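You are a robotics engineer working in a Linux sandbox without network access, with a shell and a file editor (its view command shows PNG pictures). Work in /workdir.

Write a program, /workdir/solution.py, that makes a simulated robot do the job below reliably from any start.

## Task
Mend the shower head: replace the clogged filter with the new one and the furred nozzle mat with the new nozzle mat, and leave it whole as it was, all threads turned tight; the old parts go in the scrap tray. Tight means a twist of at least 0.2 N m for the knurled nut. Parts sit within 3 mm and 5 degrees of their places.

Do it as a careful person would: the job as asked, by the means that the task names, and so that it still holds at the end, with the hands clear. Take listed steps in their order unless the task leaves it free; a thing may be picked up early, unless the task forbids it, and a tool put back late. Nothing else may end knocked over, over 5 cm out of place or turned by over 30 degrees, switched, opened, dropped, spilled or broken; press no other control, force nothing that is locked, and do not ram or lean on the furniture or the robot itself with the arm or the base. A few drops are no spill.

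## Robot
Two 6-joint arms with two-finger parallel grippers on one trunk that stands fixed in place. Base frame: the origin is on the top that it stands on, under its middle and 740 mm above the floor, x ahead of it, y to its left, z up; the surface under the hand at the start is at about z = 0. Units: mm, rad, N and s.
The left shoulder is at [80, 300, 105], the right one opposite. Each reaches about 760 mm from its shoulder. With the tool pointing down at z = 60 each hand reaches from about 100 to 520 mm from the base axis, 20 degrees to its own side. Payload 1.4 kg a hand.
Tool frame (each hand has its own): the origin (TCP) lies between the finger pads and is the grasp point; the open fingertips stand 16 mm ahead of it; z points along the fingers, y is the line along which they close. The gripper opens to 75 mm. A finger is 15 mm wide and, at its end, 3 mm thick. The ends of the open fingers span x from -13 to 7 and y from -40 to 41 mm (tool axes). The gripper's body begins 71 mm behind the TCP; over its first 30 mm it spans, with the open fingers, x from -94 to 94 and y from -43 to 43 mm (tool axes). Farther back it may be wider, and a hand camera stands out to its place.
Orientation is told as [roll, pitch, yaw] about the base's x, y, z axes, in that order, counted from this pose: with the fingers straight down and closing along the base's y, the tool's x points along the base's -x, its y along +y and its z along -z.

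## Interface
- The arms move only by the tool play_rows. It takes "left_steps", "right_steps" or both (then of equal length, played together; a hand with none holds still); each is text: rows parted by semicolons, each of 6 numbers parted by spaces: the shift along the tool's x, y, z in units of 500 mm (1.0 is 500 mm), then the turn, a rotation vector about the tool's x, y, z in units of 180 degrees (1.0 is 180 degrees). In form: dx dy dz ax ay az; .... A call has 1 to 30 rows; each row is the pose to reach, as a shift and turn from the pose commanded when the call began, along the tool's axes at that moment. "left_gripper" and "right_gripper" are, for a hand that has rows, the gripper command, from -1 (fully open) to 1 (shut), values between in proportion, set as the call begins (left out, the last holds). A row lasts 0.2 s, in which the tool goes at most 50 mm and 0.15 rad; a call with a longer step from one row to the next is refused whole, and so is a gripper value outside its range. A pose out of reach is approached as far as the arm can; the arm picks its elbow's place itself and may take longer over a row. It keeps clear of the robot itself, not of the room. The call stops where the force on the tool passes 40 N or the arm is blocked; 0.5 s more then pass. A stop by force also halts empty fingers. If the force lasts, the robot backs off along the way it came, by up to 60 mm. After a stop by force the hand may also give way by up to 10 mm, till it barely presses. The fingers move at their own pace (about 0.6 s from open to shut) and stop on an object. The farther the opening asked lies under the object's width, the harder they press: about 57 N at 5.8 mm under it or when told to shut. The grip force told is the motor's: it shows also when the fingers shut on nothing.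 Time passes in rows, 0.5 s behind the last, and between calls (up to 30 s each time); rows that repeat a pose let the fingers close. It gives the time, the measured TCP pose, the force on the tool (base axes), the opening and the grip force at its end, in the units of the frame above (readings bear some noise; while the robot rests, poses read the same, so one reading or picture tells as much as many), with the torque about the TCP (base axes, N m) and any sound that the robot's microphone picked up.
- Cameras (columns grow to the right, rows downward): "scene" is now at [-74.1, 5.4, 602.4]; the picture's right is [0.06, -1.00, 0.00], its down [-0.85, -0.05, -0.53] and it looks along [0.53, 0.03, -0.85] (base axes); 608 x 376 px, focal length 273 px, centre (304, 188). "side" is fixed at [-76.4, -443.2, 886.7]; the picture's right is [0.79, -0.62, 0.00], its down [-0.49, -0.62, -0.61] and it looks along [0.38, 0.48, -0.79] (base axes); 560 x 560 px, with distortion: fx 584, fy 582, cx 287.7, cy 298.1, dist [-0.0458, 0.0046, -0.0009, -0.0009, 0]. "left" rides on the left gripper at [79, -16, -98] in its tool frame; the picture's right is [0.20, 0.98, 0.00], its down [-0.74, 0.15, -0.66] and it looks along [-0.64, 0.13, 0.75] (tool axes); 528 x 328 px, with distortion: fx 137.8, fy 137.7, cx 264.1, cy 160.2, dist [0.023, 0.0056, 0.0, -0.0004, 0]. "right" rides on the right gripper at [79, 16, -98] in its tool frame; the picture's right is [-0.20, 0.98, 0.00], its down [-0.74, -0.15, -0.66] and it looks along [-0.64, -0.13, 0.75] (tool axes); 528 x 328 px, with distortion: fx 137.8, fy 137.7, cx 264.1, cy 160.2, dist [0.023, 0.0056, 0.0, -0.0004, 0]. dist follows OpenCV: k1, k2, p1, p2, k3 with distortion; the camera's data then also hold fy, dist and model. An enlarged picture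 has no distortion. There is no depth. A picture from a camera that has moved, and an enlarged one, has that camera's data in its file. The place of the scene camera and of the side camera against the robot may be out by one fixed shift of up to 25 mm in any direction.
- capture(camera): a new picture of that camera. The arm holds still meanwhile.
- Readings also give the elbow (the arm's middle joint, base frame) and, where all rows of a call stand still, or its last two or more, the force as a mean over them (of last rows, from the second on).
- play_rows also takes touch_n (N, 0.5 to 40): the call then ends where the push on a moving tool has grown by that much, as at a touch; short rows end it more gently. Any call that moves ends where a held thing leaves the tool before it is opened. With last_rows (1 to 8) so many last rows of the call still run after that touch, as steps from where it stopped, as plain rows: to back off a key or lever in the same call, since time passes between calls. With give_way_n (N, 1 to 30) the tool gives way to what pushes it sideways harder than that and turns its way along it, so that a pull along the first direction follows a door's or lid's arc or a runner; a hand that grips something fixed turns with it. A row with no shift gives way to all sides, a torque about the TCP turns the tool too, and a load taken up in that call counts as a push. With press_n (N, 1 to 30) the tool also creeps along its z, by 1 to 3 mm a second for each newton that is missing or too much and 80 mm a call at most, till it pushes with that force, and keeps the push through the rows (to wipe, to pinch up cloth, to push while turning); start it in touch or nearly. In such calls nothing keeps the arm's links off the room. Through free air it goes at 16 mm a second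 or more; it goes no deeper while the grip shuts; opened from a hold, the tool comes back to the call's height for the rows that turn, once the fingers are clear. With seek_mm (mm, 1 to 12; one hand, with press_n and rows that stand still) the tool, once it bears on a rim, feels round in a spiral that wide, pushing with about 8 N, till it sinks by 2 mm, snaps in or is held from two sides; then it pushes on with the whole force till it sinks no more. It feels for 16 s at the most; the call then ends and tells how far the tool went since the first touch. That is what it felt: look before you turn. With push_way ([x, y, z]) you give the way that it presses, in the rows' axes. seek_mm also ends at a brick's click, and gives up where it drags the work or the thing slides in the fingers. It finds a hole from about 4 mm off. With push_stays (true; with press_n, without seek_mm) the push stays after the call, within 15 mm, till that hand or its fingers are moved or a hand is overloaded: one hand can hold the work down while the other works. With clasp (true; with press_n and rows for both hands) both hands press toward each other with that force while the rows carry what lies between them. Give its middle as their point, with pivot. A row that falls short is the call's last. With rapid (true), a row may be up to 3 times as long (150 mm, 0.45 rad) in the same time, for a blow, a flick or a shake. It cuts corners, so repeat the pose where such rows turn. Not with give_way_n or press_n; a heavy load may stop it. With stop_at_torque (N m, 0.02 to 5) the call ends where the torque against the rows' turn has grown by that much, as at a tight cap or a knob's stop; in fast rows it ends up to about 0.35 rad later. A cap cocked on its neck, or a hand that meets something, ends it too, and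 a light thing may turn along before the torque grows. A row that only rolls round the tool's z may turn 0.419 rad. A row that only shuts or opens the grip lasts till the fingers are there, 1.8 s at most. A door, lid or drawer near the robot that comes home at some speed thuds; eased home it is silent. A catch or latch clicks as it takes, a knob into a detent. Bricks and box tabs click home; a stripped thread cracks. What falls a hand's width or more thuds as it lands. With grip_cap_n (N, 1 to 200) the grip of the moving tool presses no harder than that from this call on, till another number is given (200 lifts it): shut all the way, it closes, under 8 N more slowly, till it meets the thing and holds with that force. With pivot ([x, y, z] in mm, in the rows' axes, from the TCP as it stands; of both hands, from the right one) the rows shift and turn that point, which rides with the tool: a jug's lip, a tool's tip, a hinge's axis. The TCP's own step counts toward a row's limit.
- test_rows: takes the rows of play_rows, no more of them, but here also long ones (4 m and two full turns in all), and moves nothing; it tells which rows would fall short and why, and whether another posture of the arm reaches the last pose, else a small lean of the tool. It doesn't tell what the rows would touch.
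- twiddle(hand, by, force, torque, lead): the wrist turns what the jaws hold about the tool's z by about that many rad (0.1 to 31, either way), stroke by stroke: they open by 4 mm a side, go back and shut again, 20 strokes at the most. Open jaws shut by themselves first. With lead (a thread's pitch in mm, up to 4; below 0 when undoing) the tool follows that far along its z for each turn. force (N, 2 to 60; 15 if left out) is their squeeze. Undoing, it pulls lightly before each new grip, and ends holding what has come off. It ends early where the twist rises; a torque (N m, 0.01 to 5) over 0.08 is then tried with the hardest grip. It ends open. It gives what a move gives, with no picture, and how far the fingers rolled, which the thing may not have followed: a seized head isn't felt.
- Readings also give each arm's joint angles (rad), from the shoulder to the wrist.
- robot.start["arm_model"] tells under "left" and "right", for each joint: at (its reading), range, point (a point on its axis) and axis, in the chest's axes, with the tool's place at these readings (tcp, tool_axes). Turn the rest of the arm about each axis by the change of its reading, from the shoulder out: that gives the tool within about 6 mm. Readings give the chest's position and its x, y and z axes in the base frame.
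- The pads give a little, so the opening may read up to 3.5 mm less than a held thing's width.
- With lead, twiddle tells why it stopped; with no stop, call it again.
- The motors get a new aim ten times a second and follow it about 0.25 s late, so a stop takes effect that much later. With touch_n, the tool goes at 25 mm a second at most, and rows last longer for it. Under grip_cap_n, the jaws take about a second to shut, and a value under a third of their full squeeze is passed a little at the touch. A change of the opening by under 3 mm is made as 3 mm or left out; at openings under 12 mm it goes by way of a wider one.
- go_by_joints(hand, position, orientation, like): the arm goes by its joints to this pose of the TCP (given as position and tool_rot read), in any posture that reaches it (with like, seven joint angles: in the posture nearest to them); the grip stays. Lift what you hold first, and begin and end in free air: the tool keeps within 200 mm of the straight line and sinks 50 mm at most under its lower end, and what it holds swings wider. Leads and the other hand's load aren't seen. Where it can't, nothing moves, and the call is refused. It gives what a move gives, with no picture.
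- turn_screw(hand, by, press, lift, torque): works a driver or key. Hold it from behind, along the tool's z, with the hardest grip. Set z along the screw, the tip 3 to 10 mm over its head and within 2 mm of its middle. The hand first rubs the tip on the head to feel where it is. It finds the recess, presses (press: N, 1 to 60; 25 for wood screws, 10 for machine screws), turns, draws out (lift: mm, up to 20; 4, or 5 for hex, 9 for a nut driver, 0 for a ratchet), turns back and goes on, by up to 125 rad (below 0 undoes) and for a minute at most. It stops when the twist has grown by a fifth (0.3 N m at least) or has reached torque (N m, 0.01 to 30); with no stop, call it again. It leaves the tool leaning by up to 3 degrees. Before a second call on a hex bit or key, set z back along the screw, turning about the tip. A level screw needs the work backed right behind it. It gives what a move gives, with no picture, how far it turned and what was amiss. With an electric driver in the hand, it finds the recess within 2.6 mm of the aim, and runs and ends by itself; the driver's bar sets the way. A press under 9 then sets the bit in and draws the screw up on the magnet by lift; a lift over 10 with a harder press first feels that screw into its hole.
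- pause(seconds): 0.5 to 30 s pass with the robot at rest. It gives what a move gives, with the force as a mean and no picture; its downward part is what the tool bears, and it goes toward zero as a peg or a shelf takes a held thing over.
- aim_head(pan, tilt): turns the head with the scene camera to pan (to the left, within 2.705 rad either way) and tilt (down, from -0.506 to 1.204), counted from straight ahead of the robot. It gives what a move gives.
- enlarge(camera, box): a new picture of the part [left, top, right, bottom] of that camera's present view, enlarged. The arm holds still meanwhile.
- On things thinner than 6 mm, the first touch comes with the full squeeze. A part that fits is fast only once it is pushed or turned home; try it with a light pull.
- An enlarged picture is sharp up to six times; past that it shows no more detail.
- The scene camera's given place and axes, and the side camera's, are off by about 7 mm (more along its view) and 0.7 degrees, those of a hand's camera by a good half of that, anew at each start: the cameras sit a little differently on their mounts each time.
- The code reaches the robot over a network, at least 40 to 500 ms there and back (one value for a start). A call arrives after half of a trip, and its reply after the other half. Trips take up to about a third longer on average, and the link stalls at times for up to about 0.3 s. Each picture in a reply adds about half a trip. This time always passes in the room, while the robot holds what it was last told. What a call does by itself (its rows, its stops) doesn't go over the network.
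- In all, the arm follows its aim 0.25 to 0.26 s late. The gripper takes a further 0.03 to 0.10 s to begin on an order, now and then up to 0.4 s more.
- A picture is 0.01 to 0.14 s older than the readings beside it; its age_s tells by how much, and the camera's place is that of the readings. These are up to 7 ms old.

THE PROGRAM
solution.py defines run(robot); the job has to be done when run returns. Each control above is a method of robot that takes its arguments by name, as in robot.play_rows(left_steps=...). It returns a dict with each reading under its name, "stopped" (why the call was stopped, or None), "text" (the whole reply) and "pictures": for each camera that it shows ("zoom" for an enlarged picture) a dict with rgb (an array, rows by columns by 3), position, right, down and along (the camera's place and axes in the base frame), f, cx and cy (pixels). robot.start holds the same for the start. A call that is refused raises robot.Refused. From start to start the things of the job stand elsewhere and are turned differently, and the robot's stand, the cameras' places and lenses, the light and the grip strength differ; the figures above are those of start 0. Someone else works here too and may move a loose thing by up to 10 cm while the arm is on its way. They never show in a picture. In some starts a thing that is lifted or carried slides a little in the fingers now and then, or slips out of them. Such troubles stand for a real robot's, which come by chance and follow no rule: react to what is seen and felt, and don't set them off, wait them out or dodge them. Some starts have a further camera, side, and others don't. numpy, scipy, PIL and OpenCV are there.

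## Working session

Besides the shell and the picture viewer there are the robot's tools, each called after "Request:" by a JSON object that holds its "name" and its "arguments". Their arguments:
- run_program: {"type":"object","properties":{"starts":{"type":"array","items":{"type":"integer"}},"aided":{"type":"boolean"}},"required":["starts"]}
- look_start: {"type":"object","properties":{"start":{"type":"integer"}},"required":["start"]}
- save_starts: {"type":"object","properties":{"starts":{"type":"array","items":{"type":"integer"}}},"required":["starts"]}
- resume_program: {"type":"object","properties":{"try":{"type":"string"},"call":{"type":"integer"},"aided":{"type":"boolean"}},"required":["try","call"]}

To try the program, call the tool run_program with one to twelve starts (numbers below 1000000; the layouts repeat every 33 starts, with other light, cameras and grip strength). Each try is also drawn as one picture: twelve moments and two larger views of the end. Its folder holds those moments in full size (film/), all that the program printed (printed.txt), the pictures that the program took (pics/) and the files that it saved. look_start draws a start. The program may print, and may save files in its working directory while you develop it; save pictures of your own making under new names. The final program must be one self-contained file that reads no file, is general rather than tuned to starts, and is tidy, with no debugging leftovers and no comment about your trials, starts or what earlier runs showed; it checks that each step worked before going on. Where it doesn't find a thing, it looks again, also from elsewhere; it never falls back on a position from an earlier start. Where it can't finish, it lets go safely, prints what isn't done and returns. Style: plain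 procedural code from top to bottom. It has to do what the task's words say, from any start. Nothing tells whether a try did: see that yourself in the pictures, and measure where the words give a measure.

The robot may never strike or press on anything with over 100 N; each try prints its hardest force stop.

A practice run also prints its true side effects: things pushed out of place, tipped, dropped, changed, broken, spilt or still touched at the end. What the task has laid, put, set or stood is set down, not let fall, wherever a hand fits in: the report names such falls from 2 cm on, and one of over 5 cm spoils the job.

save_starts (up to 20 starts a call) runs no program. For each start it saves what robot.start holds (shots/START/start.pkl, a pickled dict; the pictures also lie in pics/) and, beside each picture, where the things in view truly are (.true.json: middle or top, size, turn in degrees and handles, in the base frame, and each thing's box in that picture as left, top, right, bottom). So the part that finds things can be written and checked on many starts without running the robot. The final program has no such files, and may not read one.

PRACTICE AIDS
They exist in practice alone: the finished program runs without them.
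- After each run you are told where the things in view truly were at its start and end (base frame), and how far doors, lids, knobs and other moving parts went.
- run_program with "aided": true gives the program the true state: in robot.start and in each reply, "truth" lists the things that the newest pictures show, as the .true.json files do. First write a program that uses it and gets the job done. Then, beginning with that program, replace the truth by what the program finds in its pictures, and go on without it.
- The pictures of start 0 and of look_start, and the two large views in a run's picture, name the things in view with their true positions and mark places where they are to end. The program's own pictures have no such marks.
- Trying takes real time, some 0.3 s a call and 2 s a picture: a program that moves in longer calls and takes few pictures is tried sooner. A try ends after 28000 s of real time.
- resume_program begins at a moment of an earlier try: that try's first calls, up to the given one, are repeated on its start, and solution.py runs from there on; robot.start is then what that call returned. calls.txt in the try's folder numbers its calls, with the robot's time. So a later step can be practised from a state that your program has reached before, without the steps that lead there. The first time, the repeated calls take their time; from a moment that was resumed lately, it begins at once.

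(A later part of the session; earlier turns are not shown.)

```bash
cd /workdir; python3 -c "
import json,glob,pickle
for s in range(33):
    th={}
    for f in glob.glob(f'shots/{s}/pics/*.true.json'):
        for t in json.load(open(f))['things']:
            if 'centre' in t: th[t['name']]=t
    st=pickle.load(open(f'shots/{s}/start.pkl','rb'))
    print(s, list(st['pictures']), st['left_position'], st['right_position'], st['head pan, tilt'], st['chest position'])
    for n,t in th.items(): print('    ',n,t['centre'],t['size'],t['yaw'],t['foot_top_z'])
"
```

```text
0 ['scene', 'right', 'left', 'side'] [398.3, 296.7, 112.3] [398.5, -296.6, 118.1] [0.063, 1.018] [0.0, 0.0, 104.9]
     new filter [228.0, 116.0, 5.0] [44.0, 44.0, 10.0] 20.0 [0.0, 10.0]
     new nozzle mat [418.0, 229.0, 8.0] [114.0, 111.0, 15.0] -94.0 [0.0, 15.0]
     face frame [283.0, -13.0, 89.0] [120.0, 120.0, 16.0] -90.0 [81.0, 97.0]
     knurled nut [283.0, -13.0, 105.0] [27.0, 27.0, 16.0] -90.0 [97.0, 113.0]
     furred nozzle mat [283.0, -13.0, 85.0] [114.0, 111.0, 15.0] -90.0 [78.0, 93.0]
     scrap tray [300.0, -274.0, 13.0] [200.0, 160.0, 25.0] -117.0 [0.0, 25.0]
     shower head leaflet [619.0, 89.0, 133.0] [420.0, 193.0, 265.0] -94.0 [0.0, 265.0]
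1 ['scene', 'right', 'left', 'side'] [397.3, 296.2, 118.9] [396.9, -295.9, 125.8] [-0.087, 1.061] [0.0, 0.1, 104.9]
     new filter [152.0, 23.0, 5.0] [44.0, 44.0, 10.0] -28.0 [0.0, 10.0]
     new nozzle mat [190.0, 147.0, 8.0] [114.0, 111.0, 15.0] -169.0 [0.0, 15.0]
     face frame [293.0, -29.0, 89.0] [120.0, 120.0, 16.0] -93.0 [81.0, 97.0]
     knurled nut [293.0, -29.0, 105.0] [27.0, 27.0, 16.0] -93.0 [97.0, 113.0]
     furred nozzle mat [293.0, -29.0, 85.0] [114.0, 111.0, 15.0] -93.0 [78.0, 93.0]
     shower head leaflet [534.0, -134.0, 133.0] [420.0, 193.0, 265.0] -84.0 [0.0, 265.0]
     scrap tray [238.0, -202.0, 13.0] [200.0, 160.0, 25.0] -117.0 [0.0, 25.0]
2 ['scene', 'right', 'left', 'side'] [395.9, 296.1, 109.5] [399.5, -296.2, 115.8] [-0.202, 1.14] [0.0, -0.1, 105.1]
     new filter [8.0, -127.0, 5.0] [44.0, 44.0, 10.0] -166.0 [0.0, 10.0]
     new nozzle mat [330.0, -205.0, 8.0] [114.0, 111.0, 15.0] -154.0 [0.0, 15.0]
     face frame [113.0, -116.0, 89.0] [120.0, 120.0, 16.0] 84.0 [81.0, 97.0]
     knurled nut [113.0, -116.0, 105.0] [27.0, 27.0, 16.0] 84.0 [97.0, 113.0]
     furred nozzle mat [113.0, -116.0, 85.0] [114.0, 111.0, 15.0] 84.0 [78.0, 93.0]
     scrap tray [223.0, 102.0, 13.0] [200.0, 160.0, 25.0] 87.0 [0.0, 25.0]
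3 ['scene', 'right', 'left', 'side'] [397.8, 296.0, 112.1] [398.6, -296.1, 118.2] [-0.154, 1.061] [0.1, -0.1, 105.1]
     new filter [135.0, -82.0, 5.0] [44.0, 44.0, 10.0] 80.0 [0.0, 10.0]
     new nozzle mat [223.0, 136.0, 8.0] [114.0, 111.0, 15.0] -60.0 [0.0, 15.0]
     face frame [251.0, -65.0, 89.0] [120.0, 120.0, 16.0] -93.0 [81.0, 97.0]
     knurled nut [251.0, -65.0, 105.0] [27.0, 27.0, 16.0] -93.0 [97.0, 113.0]
     furred nozzle mat [251.0, -65.0, 85.0] [114.0, 111.0, 15.0] -93.0 [78.0, 93.0]
     scrap tray [252.0, -285.0, 13.0] [200.0, 160.0, 25.0] -85.0 [0.0, 25.0]
     shower head leaflet [553.0, -57.0, 133.0] [420.0, 193.0, 265.0] -105.0 [0.0, 265.0]
4 ['scene', 'right', 'left', 'side'] [393.3, 296.2, 114.0] [398.6, -296.5, 118.3] [0.213, 1.201] [0.2, -0.1, 105.1]
     new filter [151.0, 172.0, 5.0] [44.0, 44.0, 10.0] 106.0 [0.0, 10.0]
     new nozzle mat [290.0, 336.0, 8.0] [114.0, 111.0, 15.0] 125.0 [0.0, 15.0]
     face frame [278.0, 64.0, 89.0] [120.0, 120.0, 16.0] -94.0 [81.0, 97.0]
     knurled nut [278.0, 64.0, 105.0] [27.0, 27.0, 16.0] -94.0 [97.0, 113.0]
     furred nozzle mat [278.0, 64.0, 85.0] [114.0, 111.0, 15.0] -94.0 [78.0, 93.0]
     scrap tray [242.0, -193.0, 13.0] [200.0, 160.0, 25.0] -104.0 [0.0, 25.0]
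     shower head leaflet [598.0, 94.0, 133.0] [420.0, 193.0, 265.0] -100.0 [0.0, 265.0]
5 ['scene', 'right', 'left', 'side'] [397.9, 295.7, 112.7] [397.9, -296.5, 119.5] [-0.328, 1.065] [0.2, 0.2, 104.9]
     new filter [228.0, 147.0, 5.0] [44.0, 44.0, 10.0] -35.0 [0.0, 10.0]
     new nozzle mat [144.0, 12.0, 8.0] [114.0, 111.0, 15.0] -29.0 [0.0, 15.0]
     face frame [278.0, -110.0, 89.0] [120.0, 120.0, 16.0] -95.0 [81.0, 97.0]
     knurled nut [278.0, -110.0, 105.0] [27.0, 27.0, 16.0] -95.0 [97.0, 113.0]
     furred nozzle mat [278.0, -110.0, 85.0] [114.0, 111.0, 15.0] -95.0 [78.0, 93.0]
     scrap tray [345.0, -370.0, 13.0] [200.0, 160.0, 25.0] -70.0 [0.0, 25.0]
     shower head leaflet [620.0, -165.0, 133.0] [420.0, 193.0, 265.0] -92.0 [0.0, 265.0]
6 ['scene', 'right', 'left', 'side'] [397.7, 296.2, 112.1] [398.9, -296.8, 118.1] [-0.173, 1.044] [0.1, -0.1, 105.0]
     new filter [422.0, 22.0, 5.0] [44.0, 44.0, 10.0] 101.0 [0.0, 10.0]
     new nozzle mat [327.0, 231.0, 8.0] [114.0, 111.0, 15.0] -20.0 [0.0, 15.0]
     face frame [297.0, 16.0, 89.0] [120.0, 120.0, 16.0] -84.0 [81.0, 97.0]
     knurled nut [297.0, 16.0, 105.0] [27.0, 27.0, 16.0] -84.0 [97.0, 113.0]
     furred nozzle mat [297.0, 16.0, 85.0] [114.0, 111.0, 15.0] -84.0 [78.0, 93.0]
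     scrap tray [261.0, -227.0, 13.0] [200.0, 160.0, 25.0] -55.0 [0.0, 25.0]
     shower head leaflet [614.0, -40.0, 133.0] [420.0, 193.0, 265.0] -91.0 [0.0, 265.0]
7 ['scene', 'right', 'left', 'side'] [397.1, 296.2, 108.6] [401.0, -296.3, 116.3] [-0.475, 1.136] [0.1, 0.2, 105.0]
     new filter [118.0, -54.0, 5.0] [44.0, 44.0, 10.0] -20.0 [0.0, 10.0]
     new nozzle mat [120.0, 123.0, 8.0] [114.0, 111.0, 15.0] 139.0 [0.0, 15.0]
     face frame [256.0, -42.0, 89.0] [120.0, 120.0, 16.0] -89.0 [81.0, 97.0]
     knurled nut [256.0, -42.0, 105.0] [27.0, 27.0, 16.0] -89.0 [97.0, 113.0]
     furred nozzle mat [256.0, -42.0, 85.0] [114.0, 111.0, 15.0] -89.0 [78.0, 93.0]
     scrap tray [326.0, -253.0, 13.0] [200.0, 160.0, 25.0] -86.0 [0.0, 25.0]
     shower head leaflet [596.0, -25.0, 133.0] [420.0, 193.0, 265.0] -91.0 [0.0, 265.0]
8 ['scene', 'right', 'left', 'side'] [395.4, 296.0, 110.3] [399.8, -295.8, 115.6] [0.41, 0.981] [-0.1, 0.2, 104.9]
     new filter [118.0, -111.0, 5.0] [44.0, 44.0, 10.0] 17.0 [0.0, 10.0]
     new nozzle mat [304.0, -139.0, 8.0] [114.0, 111.0, 15.0] 125.0 [0.0, 15.0]
     face frame [186.0, 10.0, 89.0] [120.0, 120.0, 16.0] 94.0 [81.0, 97.0]
     knurled nut [186.0, 10.0, 105.0] [27.0, 27.0, 16.0] 94.0 [97.0, 113.0]
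     furred nozzle mat [186.0, 10.0, 85.0] [114.0, 111.0, 15.0] 94.0 [78.0, 93.0]
     scrap tray [307.0, 192.0, 13.0] [200.0, 160.0, 25.0] 119.0 [0.0, 25.0]
9 ['scene', 'right', 'left', 'side'] [399.0, 296.2, 111.2] [398.3, -296.3, 118.2] [0.26, 0.876] [0.1, -0.0, 105.0]
     new filter [353.0, 89.0, 5.0] [44.0, 44.0, 10.0] 23.0 [0.0, 10.0]
     new nozzle mat [376.0, 342.0, 8.0] [114.0, 111.0, 15.0] -73.0 [0.0, 15.0]
     face frame [258.0, 36.0, 89.0] [120.0, 120.0, 16.0] -85.0 [81.0, 97.0]
     knurled nut [258.0, 36.0, 105.0] [27.0, 27.0, 16.0] -85.0 [97.0, 113.0]
     furred nozzle mat [258.0, 36.0, 85.0] [114.0, 111.0, 15.0] -85.0 [78.0, 93.0]
     scrap tray [299.0, -191.0, 13.0] [200.0, 160.0, 25.0] -104.0 [0.0, 25.0]
     shower head leaflet [618.0, 34.0, 133.0] [420.0, 193.0, 265.0] -85.0 [0.0, 265.0]
10 ['scene', 'right', 'left', 'side'] [392.8, 296.2, 110.4] [399.9, -295.5, 116.0] [-0.166, 1.112] [0.1, 0.1, 105.1]
     new filter [100.0, -22.0, 5.0] [44.0, 44.0, 10.0] 53.0 [0.0, 10.0]
     new nozzle mat [159.0, 171.0, 8.0] [114.0, 111.0, 15.0] 5.0 [0.0, 15.0]
     face frame [272.0, -69.0, 89.0] [120.0, 120.0, 16.0] -86.0 [81.0, 97.0]
     knurled nut [272.0, -69.0, 105.0] [27.0, 27.0, 16.0] -86.0 [97.0, 113.0]
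     furred nozzle mat [272.0, -69.0, 85.0] [114.0, 111.0, 15.0] -86.0 [78.0, 93.0]
     scrap tray [271.0, -295.0, 13.0] [200.0, 160.0, 25.0] -106.0 [0.0, 25.0]
     shower head leaflet [542.0, -32.0, 133.0] [420.0, 193.0, 265.0] -101.0 [0.0, 265.0]
11 ['scene', 'right', 'left', 'side'] [386.6, 220.7, 135.1] [398.3, -296.2, 118.1] [-0.016, 0.99] [-0.2, -0.0, 105.1]
     new filter [210.0, -159.0, 5.0] [44.0, 44.0, 10.0] -133.0 [0.0, 10.0]
     new nozzle mat [187.0, -6.0, 8.0] [114.0, 111.0, 15.0] -41.0 [0.0, 15.0]
     face frame [356.0, -222.0, 89.0] [120.0, 120.0, 16.0] -47.0 [81.0, 97.0]
     knurled nut [356.0, -222.0, 105.0] [27.0, 27.0, 16.0] -47.0 [97.0, 113.0]
     furred nozzle mat [356.0, -222.0, 85.0] [114.0, 111.0, 15.0] -47.0 [78.0, 93.0]
     scrap tray [496.0, -408.0, 13.0] [200.0, 160.0, 25.0] -69.0 [0.0, 25.0]
     shower head leaflet [612.0, -133.0, 133.0] [420.0, 193.0, 265.0] -35.0 [0.0, 265.0]
12 ['scene', 'right', 'left', 'side'] [304.9, 296.6, 138.2] [398.5, -296.2, 127.0] [-0.192, 1.021] [0.3, -0.0, 105.3]
     new filter [137.0, -117.0, 5.0] [44.0, 44.0, 10.0] 83.0 [0.0, 10.0]
     new nozzle mat [224.0, -27.0, 8.0] [114.0, 111.0, 15.0] -149.0 [0.0, 15.0]
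     face frame [348.0, -181.0, 89.0] [120.0, 120.0, 16.0] -43.0 [81.0, 97.0]
     knurled nut [348.0, -181.0, 105.0] [27.0, 27.0, 16.0] -43.0 [97.0, 113.0]
     furred nozzle mat [348.0, -181.0, 85.0] [114.0, 111.0, 15.0] -43.0 [78.0, 93.0]
     scrap tray [474.0, -342.0, 13.0] [200.0, 160.0, 25.0] -4.0 [0.0, 25.0]
     shower head leaflet [520.0, 127.0, 133.0] [420.0, 193.0, 265.0] -53.0 [0.0, 265.0]
13 ['scene', 'right', 'left', 'side'] [387.7, 220.6, 129.5] [398.5, -296.0, 116.7] [-0.41, 0.894] [0.2, 0.1, 105.0]
     new filter [244.0, -75.0, 5.0] [44.0, 44.0, 10.0] 122.0 [0.0, 10.0]
     new nozzle mat [251.0, -330.0, 8.0] [114.0, 111.0, 15.0] 31.0 [0.0, 15.0]
     face frame [347.0, -217.0, 89.0] [120.0, 120.0, 16.0] -44.0 [81.0, 97.0]
     knurled nut [347.0, -217.0, 105.0] [27.0, 27.0, 16.0] -44.0 [97.0, 113.0]
     furred nozzle mat [347.0, -217.0, 85.0] [114.0, 111.0, 15.0] -44.0 [78.0, 93.0]
     scrap tray [477.0, -463.0, 13.0] [200.0, 160.0, 25.0] -21.0 [0.0, 25.0]
     shower head leaflet [513.0, -61.0, 133.0] [420.0, 193.0, 265.0] -43.0 [0.0, 265.0]
14 ['scene', 'right', 'left', 'side'] [399.2, 295.8, 104.3] [395.8, -296.0, 125.9] [-0.182, 1.08] [0.1, 0.1, 105.0]
     new filter [154.0, 211.0, 5.0] [44.0, 44.0, 10.0] 99.0 [0.0, 10.0]
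     new nozzle mat [317.0, 47.0, 8.0] [114.0, 111.0, 15.0] 162.0 [0.0, 15.0]
     face frame [272.0, -103.0, 89.0] [120.0, 120.0, 16.0] -95.0 [81.0, 97.0]
     knurled nut [272.0, -103.0, 105.0] [27.0, 27.0, 16.0] -95.0 [97.0, 113.0]
     furred nozzle mat [272.0, -103.0, 85.0] [114.0, 111.0, 15.0] -95.0 [78.0, 93.0]
     scrap tray [382.0, -270.0, 13.0] [200.0, 160.0, 25.0] -103.0 [0.0, 25.0]
     shower head leaflet [634.0, -67.0, 133.0] [420.0, 193.0, 265.0] -100.0 [0.0, 265.0]
15 ['scene', 'right', 'left', 'side'] [397.4, 296.0, 117.3] [394.7, -296.7, 124.7] [-0.473, 1.201] [-0.1, -0.0, 105.0]
     new filter [380.0, -105.0, 5.0] [44.0, 44.0, 10.0] -36.0 [0.0, 10.0]
     new nozzle mat [184.0, 72.0, 8.0] [114.0, 111.0, 15.0] -129.0 [0.0, 15.0]
     face frame [298.0, -171.0, 89.0] [120.0, 120.0, 16.0] -85.0 [81.0, 97.0]
     knurled nut [298.0, -171.0, 105.0] [27.0, 27.0, 16.0] -85.0 [97.0, 113.0]
     furred nozzle mat [298.0, -171.0, 85.0] [114.0, 111.0, 15.0] -85.0 [78.0, 93.0]
     scrap tray [236.0, -403.0, 13.0] [200.0, 160.0, 25.0] -96.0 [0.0, 25.0]
     shower head leaflet [643.0, -129.0, 133.0] [420.0, 193.0, 265.0] -80.0 [0.0, 265.0]
16 ['scene', 'right', 'left', 'side'] [399.5, 296.3, 107.7] [398.7, -296.3, 118.5] [0.038, 1.04] [-0.1, 0.0, 105.0]
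     new filter [245.0, 47.0, 5.0] [44.0, 44.0, 10.0] 132.0 [0.0, 10.0]
     new nozzle mat [425.0, 269.0, 8.0] [114.0, 111.0, 15.0] -42.0 [0.0, 15.0]
     face frame [289.0, -63.0, 89.0] [120.0, 120.0, 16.0] -91.0 [81.0, 97.0]
     knurled nut [289.0, -63.0, 105.0] [27.0, 27.0, 16.0] -91.0 [97.0, 113.0]
     furred nozzle mat [289.0, -63.0, 85.0] [114.0, 111.0, 15.0] -91.0 [78.0, 93.0]
     scrap tray [272.0, -328.0, 13.0] [200.0, 160.0, 25.0] -75.0 [0.0, 25.0]
     shower head leaflet [521.0, -147.0, 133.0] [420.0, 193.0, 265.0] -94.0 [0.0, 265.0]
17 ['scene', 'right', 'left', 'side'] [397.1, 296.2, 111.8] [398.5, -295.6, 118.3] [0.143, 1.049] [0.1, 0.2, 105.1]
     new filter [189.0, -124.0, 5.0] [44.0, 44.0, 10.0] 142.0 [0.0, 10.0]
     new nozzle mat [170.0, 49.0, 8.0] [114.0, 111.0, 15.0] -108.0 [0.0, 15.0]
     face frame [301.0, -123.0, 89.0] [120.0, 120.0, 16.0] -43.0 [81.0, 97.0]
     knurled nut [301.0, -123.0, 105.0] [27.0, 27.0, 16.0] -43.0 [97.0, 113.0]
     furred nozzle mat [301.0, -123.0, 85.0] [114.0, 111.0, 15.0] -43.0 [78.0, 93.0]
     scrap tray [466.0, -351.0, 13.0] [200.0, 160.0, 25.0] -23.0 [0.0, 25.0]
     shower head leaflet [589.0, 4.0, 133.0] [420.0, 193.0, 265.0] -55.0 [0.0, 265.0]
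18 ['scene', 'right', 'left', 'side'] [397.9, 295.7, 112.0] [398.2, -295.6, 118.4] [-0.035, 1.11] [0.0, 0.2, 105.0]
     new filter [78.0, 92.0, 5.0] [44.0, 44.0, 10.0] -157.0 [0.0, 10.0]
     new nozzle mat [279.0, 286.0, 8.0] [114.0, 111.0, 15.0] 79.0 [0.0, 15.0]
     face frame [274.0, 81.0, 89.0] [120.0, 120.0, 16.0] -93.0 [81.0, 97.0]
     knurled nut [274.0, 81.0, 105.0] [27.0, 27.0, 16.0] -93.0 [97.0, 113.0]
     furred nozzle mat [274.0, 81.0, 85.0] [114.0, 111.0, 15.0] -93.0 [78.0, 93.0]
     shower head leaflet [528.0, 175.0, 133.0] [420.0, 193.0, 265.0] -84.0 [0.0, 265.0]
     scrap tray [239.0, -162.0, 13.0] [200.0, 160.0, 25.0] -74.0 [0.0, 25.0]
19 ['scene', 'right', 'left', 'side'] [398.6, 295.8, 105.9] [399.3, -295.6, 115.7] [-0.159, 1.04] [0.2, 0.1, 105.2]
     new filter [195.0, -9.0, 5.0] [44.0, 44.0, 10.0] 69.0 [0.0, 10.0]
     new nozzle mat [391.0, 135.0, 8.0] [114.0, 111.0, 15.0] -41.0 [0.0, 15.0]
     face frame [298.0, -37.0, 89.0] [120.0, 120.0, 16.0] -85.0 [81.0, 97.0]
     knurled nut [298.0, -37.0, 105.0] [27.0, 27.0, 16.0] -85.0 [97.0, 113.0]
     furred nozzle mat [298.0, -37.0, 85.0] [114.0, 111.0, 15.0] -85.0 [78.0, 93.0]
     scrap tray [233.0, -220.0, 13.0] [200.0, 160.0, 25.0] -54.0 [0.0, 25.0]
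     shower head leaflet [669.0, -47.0, 133.0] [420.0, 193.0, 265.0] -87.0 [0.0, 265.0]
20 ['scene', 'right', 'left', 'side'] [399.9, 295.8, 101.0] [397.4, -295.3, 118.2] [-0.457, 0.986] [0.2, 0.1, 104.9]
     new filter [268.0, -110.0, 5.0] [44.0, 44.0, 10.0] -115.0 [0.0, 10.0]
     new nozzle mat [310.0, 172.0, 8.0] [114.0, 111.0, 15.0] -24.0 [0.0, 15.0]
     face frame [202.0, -52.0, 89.0] [120.0, 120.0, 16.0] -96.0 [81.0, 97.0]
     knurled nut [202.0, -52.0, 105.0] [27.0, 27.0, 16.0] -96.0 [97.0, 113.0]
     furred nozzle mat [202.0, -52.0, 85.0] [114.0, 111.0, 15.0] -96.0 [78.0, 93.0]
     scrap tray [245.0, -288.0, 13.0] [200.0, 160.0, 25.0] -115.0 [0.0, 25.0]
     shower head leaflet [540.0, -61.0, 133.0] [420.0, 193.0, 265.0] -102.0 [0.0, 265.0]
21 ['scene', 'right', 'left', 'side'] [397.3, 296.1, 112.1] [397.7, -296.1, 119.3] [-0.262, 1.119] [0.1, 0.1, 105.0]
     new filter [101.0, 6.0, 5.0] [44.0, 44.0, 10.0] 70.0 [0.0, 10.0]
     new nozzle mat [226.0, 204.0, 8.0] [114.0, 111.0, 15.0] -154.0 [0.0, 15.0]
     face frame [266.0, -64.0, 89.0] [120.0, 120.0, 16.0] -88.0 [81.0, 97.0]
     knurled nut [266.0, -64.0, 105.0] [27.0, 27.0, 16.0] -88.0 [97.0, 113.0]
     furred nozzle mat [266.0, -64.0, 85.0] [114.0, 111.0, 15.0] -88.0 [78.0, 93.0]
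     scrap tray [249.0, -347.0, 13.0] [200.0, 160.0, 25.0] -120.0 [0.0, 25.0]
     shower head leaflet [609.0, 45.0, 133.0] [420.0, 193.0, 265.0] -96.0 [0.0, 265.0]
22 ['scene', 'right', 'left', 'side'] [398.2, 294.9, 110.1] [399.2, -296.0, 115.7] [-0.295, 0.944] [0.0, 0.0, 104.9]
     new filter [302.0, -113.0, 5.0] [44.0, 44.0, 10.0] 4.0 [0.0, 10.0]
     new nozzle mat [227.0, -367.0, 8.0] [114.0, 111.0, 15.0] -142.0 [0.0, 15.0]
     face frame [125.0, -123.0, 89.0] [120.0, 120.0, 16.0] 88.0 [81.0, 97.0]
     knurled nut [125.0, -123.0, 105.0] [27.0, 27.0, 16.0] 88.0 [97.0, 113.0]
     furred nozzle mat [125.0, -123.0, 85.0] [114.0, 111.0, 15.0] 88.0 [78.0, 93.0]
     scrap tray [226.0, 109.0, 13.0] [200.0, 160.0, 25.0] 86.0 [0.0, 25.0]
23 ['scene', 'right', 'left', 'side'] [398.5, 296.3, 108.6] [399.9, -295.9, 116.0] [-0.124, 1.1] [0.1, 0.2, 104.9]
     new filter [166.0, 106.0, 5.0] [44.0, 44.0, 10.0] 142.0 [0.0, 10.0]
     new nozzle mat [404.0, 181.0, 8.0] [114.0, 111.0, 15.0] 45.0 [0.0, 15.0]
     face frame [273.0, 61.0, 89.0] [120.0, 120.0, 16.0] -85.0 [81.0, 97.0]
     knurled nut [273.0, 61.0, 105.0] [27.0, 27.0, 16.0] -85.0 [97.0, 113.0]
     furred nozzle mat [273.0, 61.0, 85.0] [114.0, 111.0, 15.0] -85.0 [78.0, 93.0]
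     scrap tray [229.0, -147.0, 13.0] [200.0, 160.0, 25.0] -46.0 [0.0, 25.0]
     shower head leaflet [635.0, -43.0, 133.0] [420.0, 193.0, 265.0] -88.0 [0.0, 265.0]
24 ['scene', 'right', 'left', 'side'] [398.0, 295.5, 111.5] [398.4, -296.1, 118.2] [-0.182, 1.201] [0.1, -0.0, 105.0]
     new filter [376.0, 149.0, 5.0] [44.0, 44.0, 10.0] -102.0 [0.0, 10.0]
     new nozzle mat [196.0, 201.0, 8.0] [114.0, 111.0, 15.0] 108.0 [0.0, 15.0]
     face frame [256.0, -111.0, 89.0] [120.0, 120.0, 16.0] -96.0 [81.0, 97.0]
     knurled nut [256.0, -111.0, 105.0] [27.0, 27.0, 16.0] -96.0 [97.0, 113.0]
     furred nozzle mat [256.0, -111.0, 85.0] [114.0, 111.0, 15.0] -96.0 [78.0, 93.0]
     scrap tray [249.0, -347.0, 13.0] [200.0, 160.0, 25.0] -106.0 [0.0, 25.0]
     shower head leaflet [594.0, -85.0, 133.0] [420.0, 193.0, 265.0] -95.0 [0.0, 265.0]
25 ['scene', 'right', 'left', 'side'] [397.2, 295.9, 108.2] [400.6, -296.3, 115.7] [-0.227, 0.993] [0.2, 0.0, 105.0]
     new filter [181.0, -35.0, 5.0] [44.0, 44.0, 10.0] -82.0 [0.0, 10.0]
     new nozzle mat [286.0, 146.0, 8.0] [114.0, 111.0, 15.0] -24.0 [0.0, 15.0]
     face frame [298.0, -70.0, 89.0] [120.0, 120.0, 16.0] -91.0 [81.0, 97.0]
     knurled nut [298.0, -70.0, 105.0] [27.0, 27.0, 16.0] -91.0 [97.0, 113.0]
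     furred nozzle mat [298.0, -70.0, 85.0] [114.0, 111.0, 15.0] -91.0 [78.0, 93.0]
     scrap tray [302.0, -292.0, 13.0] [200.0, 160.0, 25.0] -102.0 [0.0, 25.0]
     shower head leaflet [573.0, 30.0, 133.0] [420.0, 193.0, 265.0] -92.0 [0.0, 265.0]
26 ['scene', 'right', 'left', 'side'] [398.4, 296.0, 111.8] [397.7, -296.1, 118.6] [-0.033, 0.874] [-0.3, -0.1, 105.0]
     new filter [385.0, -31.0, 5.0] [44.0, 44.0, 10.0] 121.0 [0.0, 10.0]
     new nozzle mat [229.0, 228.0, 8.0] [114.0, 111.0, 15.0] 135.0 [0.0, 15.0]
     face frame [260.0, 41.0, 89.0] [120.0, 120.0, 16.0] -90.0 [81.0, 97.0]
     knurled nut [260.0, 41.0, 105.0] [27.0, 27.0, 16.0] -90.0 [97.0, 113.0]
     furred nozzle mat [260.0, 41.0, 85.0] [114.0, 111.0, 15.0] -90.0 [78.0, 93.0]
     scrap tray [295.0, -233.0, 13.0] [200.0, 160.0, 25.0] -117.0 [0.0, 25.0]
     shower head leaflet [572.0, 27.0, 133.0] [420.0, 193.0, 265.0] -98.0 [0.0, 265.0]
27 ['scene', 'right', 'left', 'side'] [309.4, 297.0, 114.3] [399.2, -296.3, 129.1] [0.094, 1.058] [0.0, 0.2, 105.1]
     new filter [188.0, 34.0, 5.0] [44.0, 44.0, 10.0] -96.0 [0.0, 10.0]
     new nozzle mat [262.0, 196.0, 8.0] [114.0, 111.0, 15.0] -83.0 [0.0, 15.0]
     face frame [291.0, 54.0, 89.0] [120.0, 120.0, 16.0] -84.0 [81.0, 97.0]
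     knurled nut [291.0, 54.0, 105.0] [27.0, 27.0, 16.0] -84.0 [97.0, 113.0]
     furred nozzle mat [291.0, 54.0, 85.0] [114.0, 111.0, 15.0] -84.0 [78.0, 93.0]
     scrap tray [256.0, -129.0, 13.0] [200.0, 160.0, 25.0] -45.0 [0.0, 25.0]
     shower head leaflet [520.0, 46.0, 133.0] [420.0, 193.0, 265.0] -81.0 [0.0, 265.0]
28 ['scene', 'right', 'left', 'side'] [306.2, 296.2, 127.5] [398.0, -295.6, 117.3] [-0.159, 1.068] [-0.0, -0.1, 104.8]
     new filter [223.0, -303.0, 5.0] [44.0, 44.0, 10.0] -41.0 [0.0, 10.0]
     new nozzle mat [108.0, 139.0, 8.0] [114.0, 111.0, 15.0] -36.0 [0.0, 15.0]
     face frame [297.0, -150.0, 89.0] [120.0, 120.0, 16.0] -45.0 [81.0, 97.0]
     knurled nut [297.0, -150.0, 105.0] [27.0, 27.0, 16.0] -45.0 [97.0, 113.0]
     furred nozzle mat [297.0, -150.0, 85.0] [114.0, 111.0, 15.0] -45.0 [78.0, 93.0]
     scrap tray [456.0, -365.0, 13.0] [200.0, 160.0, 25.0] -71.0 [0.0, 25.0]
     shower head leaflet [444.0, 25.0, 133.0] [420.0, 193.0, 265.0] -51.0 [0.0, 265.0]
29 ['scene', 'right', 'left', 'side'] [397.0, 295.9, 111.7] [398.3, -296.2, 118.3] [0.119, 0.932] [-0.1, 0.1, 105.1]
     new filter [416.0, 163.0, 5.0] [44.0, 44.0, 10.0] -133.0 [0.0, 10.0]
     new nozzle mat [211.0, 146.0, 8.0] [114.0, 111.0, 15.0] -63.0 [0.0, 15.0]
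     face frame [273.0, -7.0, 89.0] [120.0, 120.0, 16.0] -86.0 [81.0, 97.0]
     knurled nut [273.0, -7.0, 105.0] [27.0, 27.0, 16.0] -86.0 [97.0, 113.0]
     furred nozzle mat [273.0, -7.0, 85.0] [114.0, 111.0, 15.0] -86.0 [78.0, 93.0]
     scrap tray [349.0, -237.0, 13.0] [200.0, 160.0, 25.0] -79.0 [0.0, 25.0]
     shower head leaflet [638.0, -53.0, 133.0] [420.0, 193.0, 265.0] -90.0 [0.0, 265.0]
30 ['scene', 'right', 'left', 'side'] [397.6, 296.1, 112.2] [398.0, -295.8, 119.5] [-0.354, 1.152] [-0.0, -0.1, 105.1]
     new filter [128.0, 16.0, 5.0] [44.0, 44.0, 10.0] -104.0 [0.0, 10.0]
     new nozzle mat [288.0, 171.0, 8.0] [114.0, 111.0, 15.0] -66.0 [0.0, 15.0]
     face frame [250.0, -47.0, 89.0] [120.0, 120.0, 16.0] -92.0 [81.0, 97.0]
     knurled nut [250.0, -47.0, 105.0] [27.0, 27.0, 16.0] -92.0 [97.0, 113.0]
     furred nozzle mat [250.0, -47.0, 85.0] [114.0, 111.0, 15.0] -92.0 [78.0, 93.0]
     scrap tray [261.0, -260.0, 13.0] [200.0, 160.0, 25.0] -120.0 [0.0, 25.0]
     shower head leaflet [543.0, -61.0, 133.0] [420.0, 193.0, 265.0] -91.0 [0.0, 265.0]
31 ['scene', 'right', 'left', 'side'] [398.2, 296.8, 111.8] [397.5, -296.2, 118.5] [0.241, 1.157] [-0.1, 0.1, 104.9]
     new filter [65.0, 148.0, 5.0] [44.0, 44.0, 10.0] -55.0 [0.0, 10.0]
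     new nozzle mat [295.0, 255.0, 8.0] [114.0, 111.0, 15.0] -52.0 [0.0, 15.0]
     face frame [260.0, 44.0, 89.0] [120.0, 120.0, 16.0] -96.0 [81.0, 97.0]
     knurled nut [260.0, 44.0, 105.0] [27.0, 27.0, 16.0] -96.0 [97.0, 113.0]
     furred nozzle mat [260.0, 44.0, 85.0] [114.0, 111.0, 15.0] -96.0 [78.0, 93.0]
     scrap tray [290.0, -158.0, 13.0] [200.0, 160.0, 25.0] -86.0 [0.0, 25.0]
     shower head leaflet [623.0, 123.0, 133.0] [420.0, 193.0, 265.0] -99.0 [0.0, 265.0]
32 ['scene', 'right', 'left', 'side'] [398.1, 295.8, 111.6] [398.2, -296.1, 118.2] [-0.244, 0.953] [0.1, -0.1, 105.0]
     new filter [377.0, 231.0, 5.0] [44.0, 44.0, 10.0] 166.0 [0.0, 10.0]
     new nozzle mat [225.0, 162.0, 8.0] [114.0, 111.0, 15.0] -42.0 [0.0, 15.0]
     face frame [251.0, -43.0, 89.0] [120.0, 120.0, 16.0] -90.0 [81.0, 97.0]
     knurled nut [251.0, -43.0, 105.0] [27.0, 27.0, 16.0] -90.0 [97.0, 113.0]
     furred nozzle mat [251.0, -43.0, 85.0] [114.0, 111.0, 15.0] -90.0 [78.0, 93.0]
     scrap tray [240.0, -323.0, 13.0] [200.0, 160.0, 25.0] -68.0 [0.0, 25.0]
     shower head leaflet [562.0, -182.0, 133.0] [420.0, 193.0, 265.0] -102.0 [0.0, 265.0]
```

```bash
cd /workdir; cat > solution.py <<'EOF'
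import numpy as np
def run(robot):
    print(robot.start['text'])
    r=robot.enlarge(camera='scene', box=[200,0,380,130]); print(r['text'])
    robot.enlarge(camera='side', box=[296,60,526,315])
    robot.enlarge(camera='side', box=[250,280,350,390])
    robot.enlarge(camera='scene', box=[270,130,370,215])
    robot.enlarge(camera='side', box=[200,200,320,340])
    robot.enlarge(camera='side', box=[320,90,420,190])
    robot.enlarge(camera='side', box=[400,140,500,240])
    robot.enlarge(camera='side', box=[300,150,400,250])
    robot.enlarge(camera='side', box=[370,210,470,310])
    robot.enlarge(camera='scene', box=[205,0,290,65])
    robot.enlarge(camera='scene', box=[285,0,370,65])
    robot.enlarge(camera='scene', box=[205,60,300,125])
    robot.enlarge(camera='scene', box=[285,60,370,125])
    r=robot.enlarge(camera='left', box=[160,50,280,160])
    print({k:(v if k!='rgb' else v.shape) for k,v in r['pictures']['zoom'].items()}, r.keys())
EOF
```

```text
(no output)
```

Request:
{"name": "run_program", "arguments": {"starts": [0], "aided": true}}

```text
start 0: the program ran to its end; ended at 5 s after 14 calls; force stops 0; side effects: none; picture: runs/003_start0/film.png
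truly, at the start (base frame, mm): new filter middle [228.0, 116.0, 5.0], turned 20.0 degrees; new nozzle mat middle [418.0, 229.0, 8.0], turned -94.0 degrees; face frame middle [283.0, -13.0, 89.0], turned -90.0 degrees; knurled nut middle [283.0, -13.0, 105.0], turned -90.0 degrees; furred nozzle mat middle [283.0, -13.0, 85.0], turned -90.0 degrees; scrap tray top [300.0, -274.0, 4.0], turned -117.0 degrees; scrap tray middle [300.0, -274.0, 13.0], turned -117.0 degrees; shower head leaflet middle [619.0, 89.0, 133.0], turned -94.0 degrees
truly, at the end (base frame, mm): new filter middle [228.0, 116.0, 5.0], turned 20.0 degrees; new nozzle mat middle [418.0, 229.0, 8.0], turned -94.0 degrees; face frame middle [283.0, -13.0, 89.0], turned -90.0 degrees; knurled nut middle [283.0, -13.0, 105.0], turned -90.0 degrees; furred nozzle mat middle [283.0, -13.0, 85.0], turned -90.0 degrees; scrap tray top [300.0, -274.0, 4.0], turned -117.0 degrees; scrap tray middle [300.0, -274.0, 13.0], turned -117.0 degrees; shower head leaflet middle [619.0, 89.0, 133.0], turned -94.0 degrees
t: 0.0
left_position: [398.3, 296.7, 112.3]
left_tool_rot: [-0.004, 0.015, 0.002]
left_force: [-0.2, -0.3, 0.2]
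left_ft_torque: [0.0, 0.0, 0.01]
left_opening: 75.0
left_grip_force: 0.0
left_joint angles: [0.007, 0.447, 0.0, 1.328, 1.381, 1.567, 0.007]
left_elbow: [194.1, 299.2, 343.1]
right_position: [398.5, -296.6, 118.1]
right_tool_rot: [0.005, 0.029, 0.0]
right_force: [0.1, -0.5, -0.1]
right_ft_torque: [-0.03, -0.02, 0.02]
right_opening: 75.0
right_grip_force: 0.1
right_joint angles: [0.007, 0.463, 0.0, 1.286, 1.422, 1.566, 0.007]
right_elbow: [197.9, -299.1, 340.9]
chest position: [0.0, 0.0, 104.9]
chest axes: [[1.0, 0.0, 0.0], [0.0, 1.0, 0.0], [0.0, 0.0, 1.0]]
head pan, tilt: [0.063, 1.018]
2.89 times; it has an f, cx and cy of its own
{'position': array([320.5, 281.4, 211.9]), 'right': array([-0.2031,  0.9792, -0.0014]), 'down': array([0.7485, 0.1561, 0.6445]), 'along': array([ 0.6312,  0.1298, -0.7646]), 'f': 418.0, 'cx': 395.3, 'cy': 328.8, 'age_s': 0.036, 'rgb': (328, 528, 3)} dict_keys(['stopped', 'text', '3.03 times; it has an f, cx and cy of its own', 'truth', 'pictures'])
```

```bash
cd /workdir; ls -la runs/003_start0 runs/003_start0/*/; cat runs/003_start0/calls.txt
```

```text
runs/003_start0:
total 900
drwxr-xr-x 4 agent agent   4096 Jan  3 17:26 .
drwxr-xr-x 3 agent agent   4096 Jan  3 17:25 ..
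-rw-r--r-- 1 agent agent    229 Jan  1  1970 calls.txt
drwxr-xr-x 2 agent agent   4096 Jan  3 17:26 film
-rw-r--r-- 1 agent agent 892280 Jan  1  1970 film.png
drwxr-xr-x 2 agent agent   4096 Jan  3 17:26 pics
-rw-r--r-- 1 agent agent   1102 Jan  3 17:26 printed.txt
-rw-r--r-- 1 agent agent    960 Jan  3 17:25 solution.py

runs/003_start0/film/:
total 3608
drwxr-xr-x 2 agent agent   4096 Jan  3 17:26 .
drwxr-xr-x 4 agent agent   4096 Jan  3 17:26 ..
-rw-r--r-- 1 agent agent 306617 Jan  1  1970 00_0s.png
-rw-r--r-- 1 agent agent 306617 Jan  1  1970 01_0s.png
-rw-r--r-- 1 agent agent 306617 Jan  1  1970 02_0s.png
-rw-r--r-- 1 agent agent 306617 Jan  1  1970 03_0s.png
-rw-r--r-- 1 agent agent 306617 Jan  1  1970 04_0s.png
-rw-r--r-- 1 agent agent 306617 Jan  1  1970 05_0s.png
-rw-r--r-- 1 agent agent 306656 Jan  1  1970 06_5s.png
-rw-r--r-- 1 agent agent 306656 Jan  1  1970 07_5s.png
-rw-r--r-- 1 agent agent 306656 Jan  1  1970 08_5s.png
-rw-r--r-- 1 agent agent 306656 Jan  1  1970 09_5s.png
-rw-r--r-- 1 agent agent 306656 Jan  1  1970 10_5s.png
-rw-r--r-- 1 agent agent 306656 Jan  1  1970 11_5s.png

runs/003_start0/pics/:
total 6984
drwxr-xr-x 2 agent agent   4096 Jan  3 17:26 .
drwxr-xr-x 4 agent agent   4096 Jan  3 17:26 ..
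-rw-r--r-- 1 agent agent    270 Jan  1  1970 000_left.json
-rw-r--r-- 1 agent agent 223837 Jan  1  1970 000_left.png
-rw-r--r-- 1 agent agent    271 Jan  1  1970 000_right.json
-rw-r--r-- 1 agent agent 274469 Jan  1  1970 000_right.png
-rw-r--r-- 1 agent agent    191 Jan  1  1970 000_scene.json
-rw-r--r-- 1 agent agent 365760 Jan  1  1970 000_scene.png
-rw-r--r-- 1 agent agent    275 Jan  1  1970 000_side.json
-rw-r--r-- 1 agent agent 483159 Jan  1  1970 000_side.png
-rw-r--r-- 1 agent agent    191 Jan  1  1970 001_zoom.json
-rw-r--r-- 1 agent agent 368521 Jan  1  1970 001_zoom.png
-rw-r--r-- 1 agent agent    194 Jan  1  1970 002_zoom.json
-rw-r--r-- 1 agent agent 500748 Jan  1  1970 002_zoom.png
-rw-r--r-- 1 agent agent    195 Jan  1  1970 003_zoom.json
-rw-r--r-- 1 agent agent 441532 Jan  1  1970 003_zoom.png
-rw-r--r-- 1 agent agent    192 Jan  1  1970 004_zoom.json
-rw-r--r-- 1 agent agent 344161 Jan  1  1970 004_zoom.png
-rw-r--r-- 1 agent agent    196 Jan  1  1970 005_zoom.json
-rw-r--r-- 1 agent agent 438685 Jan  1  1970 005_zoom.png
-rw-r--r-- 1 agent agent    198 Jan  1  1970 006_zoom.json
-rw-r--r-- 1 agent agent 489076 Jan  1  1970 006_zoom.png
-rw-r--r-- 1 agent agent    197 Jan  1  1970 007_zoom.json
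-rw-r--r-- 1 agent agent 489001 Jan  1  1970 007_zoom.png
-rw-r--r-- 1 agent agent    196 Jan  1  1970 008_zoom.json
-rw-r--r-- 1 agent agent 483696 Jan  1  1970 008_zoom.png
-rw-r--r-- 1 agent agent    197 Jan  1  1970 009_zoom.json
-rw-r--r-- 1 agent agent 485642 Jan  1  1970 009_zoom.png
-rw-r--r-- 1 agent agent    193 Jan  1  1970 010_zoom.json
-rw-r--r-- 1 agent agent 357209 Jan  1  1970 010_zoom.png
-rw-r--r-- 1 agent agent    193 Jan  1  1970 011_zoom.json
-rw-r--r-- 1 agent agent 357275 Jan  1  1970 011_zoom.png
-rw-r--r-- 1 agent agent    192 Jan  1  1970 012_zoom.json
-rw-r--r-- 1 agent agent 357442 Jan  1  1970 012_zoom.png
-rw-r--r-- 1 agent agent    192 Jan  1  1970 013_zoom.json
-rw-r--r-- 1 agent agent 359767 Jan  1  1970 013_zoom.png
-rw-r--r-- 1 agent agent    196 Jan  1  1970 014_zoom.json
-rw-r--r-- 1 agent agent 206409 Jan  1  1970 014_zoom.png
1 0.2 s enlarge
2 0.5 s enlarge
3 0.9 s enlarge
4 1.3 s enlarge
5 1.6 s enlarge
6 2.0 s enlarge
7 2.3 s enlarge
8 2.7 s enlarge
9 3.1 s enlarge
10 3.5 s enlarge
11 3.8 s enlarge
12 4.2 s enlarge
13 4.5 s enlarge
14 4.9 s enlarge
```

View /workdir/runs/003_start0/pics/001_zoom.png

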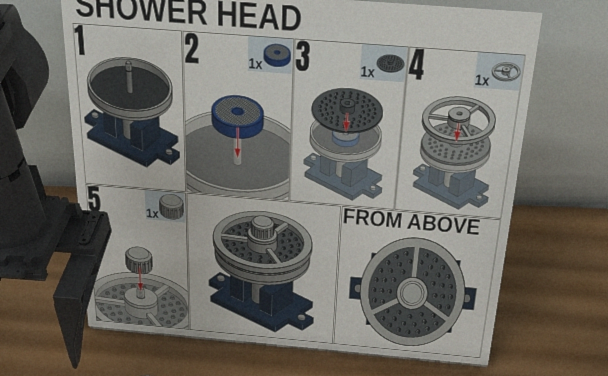

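View /workdir/runs/003_start0/pics/003_zoom.png

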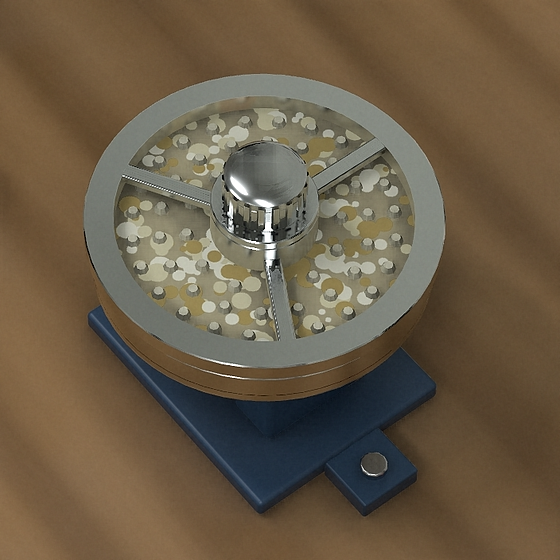

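View /workdir/runs/003_start0/pics/005_zoom.png

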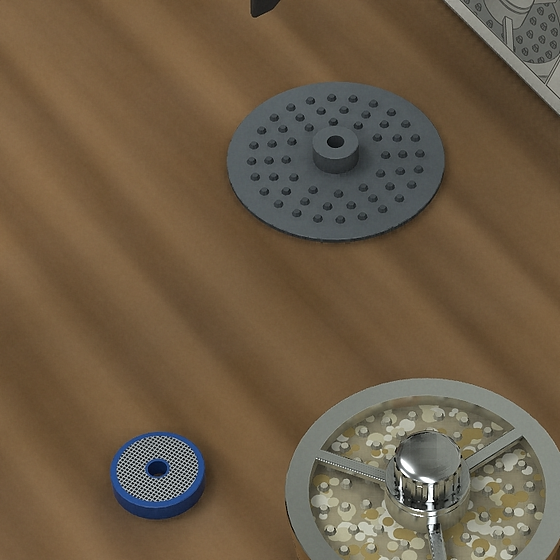

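```bash
cd /workdir; python3 -c "
from PIL import Image
ims=[Image.open(f'runs/003_start0/pics/0{i}_zoom.png') for i in (10,11,12,13)]
W=Image.new('RGB',(1216,752))
for k,i in enumerate(ims): W.paste(i,((k%2)*608,(k//2)*376))
W.save('pics/leaf.png')
"
```

```text
(no output)
```

View /workdir/pics/leaf.png

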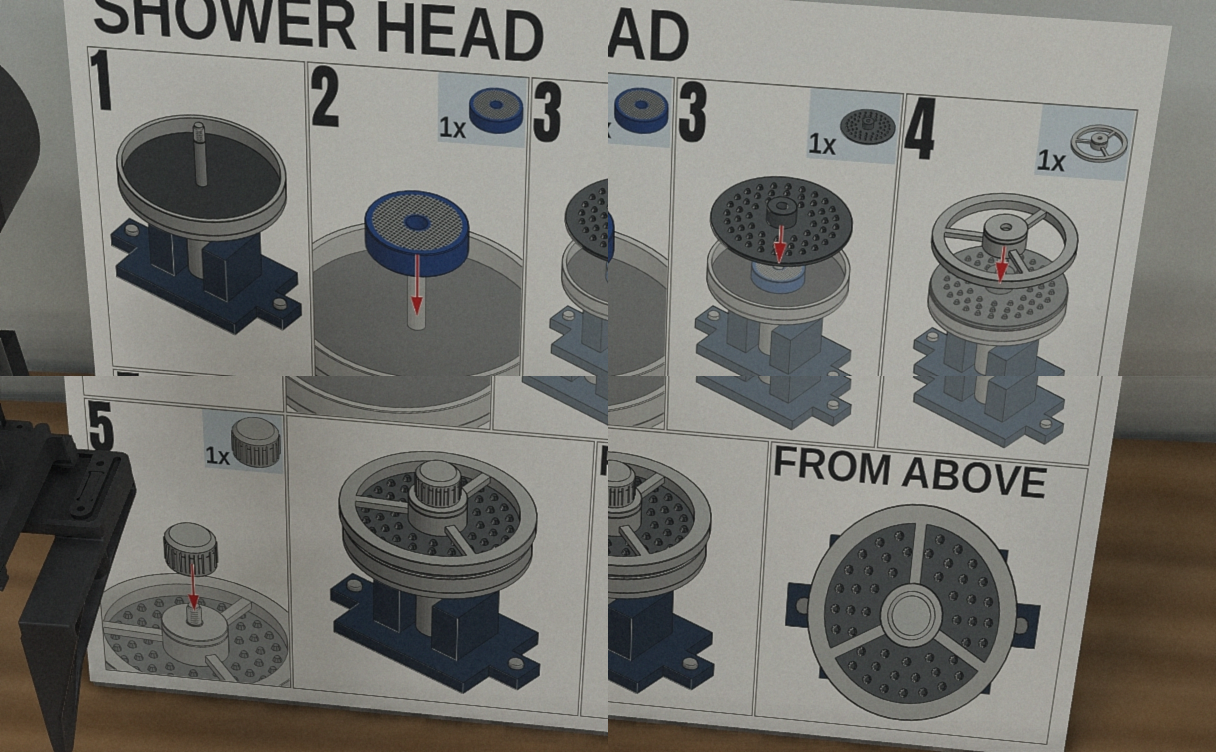

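```bash
cd /workdir; python3 -c "
from PIL import Image, ImageDraw
for part,(a,b) in enumerate([(0,12),(12,24),(24,33)]):
    W=Image.new('RGB',(608*3,376*4))
    for k,s in enumerate(range(a,b)):
        i=Image.open(f'shots/{s}/pics/000_scene.png').convert('RGB'); ImageDraw.Draw(i).text((5,5),str(s),fill=(255,255,0))
        W.paste(i,((k%3)*608,(k//3)*376))
    W.save(f'pics/all{part}.png')
"
```

```text
(no output)
```

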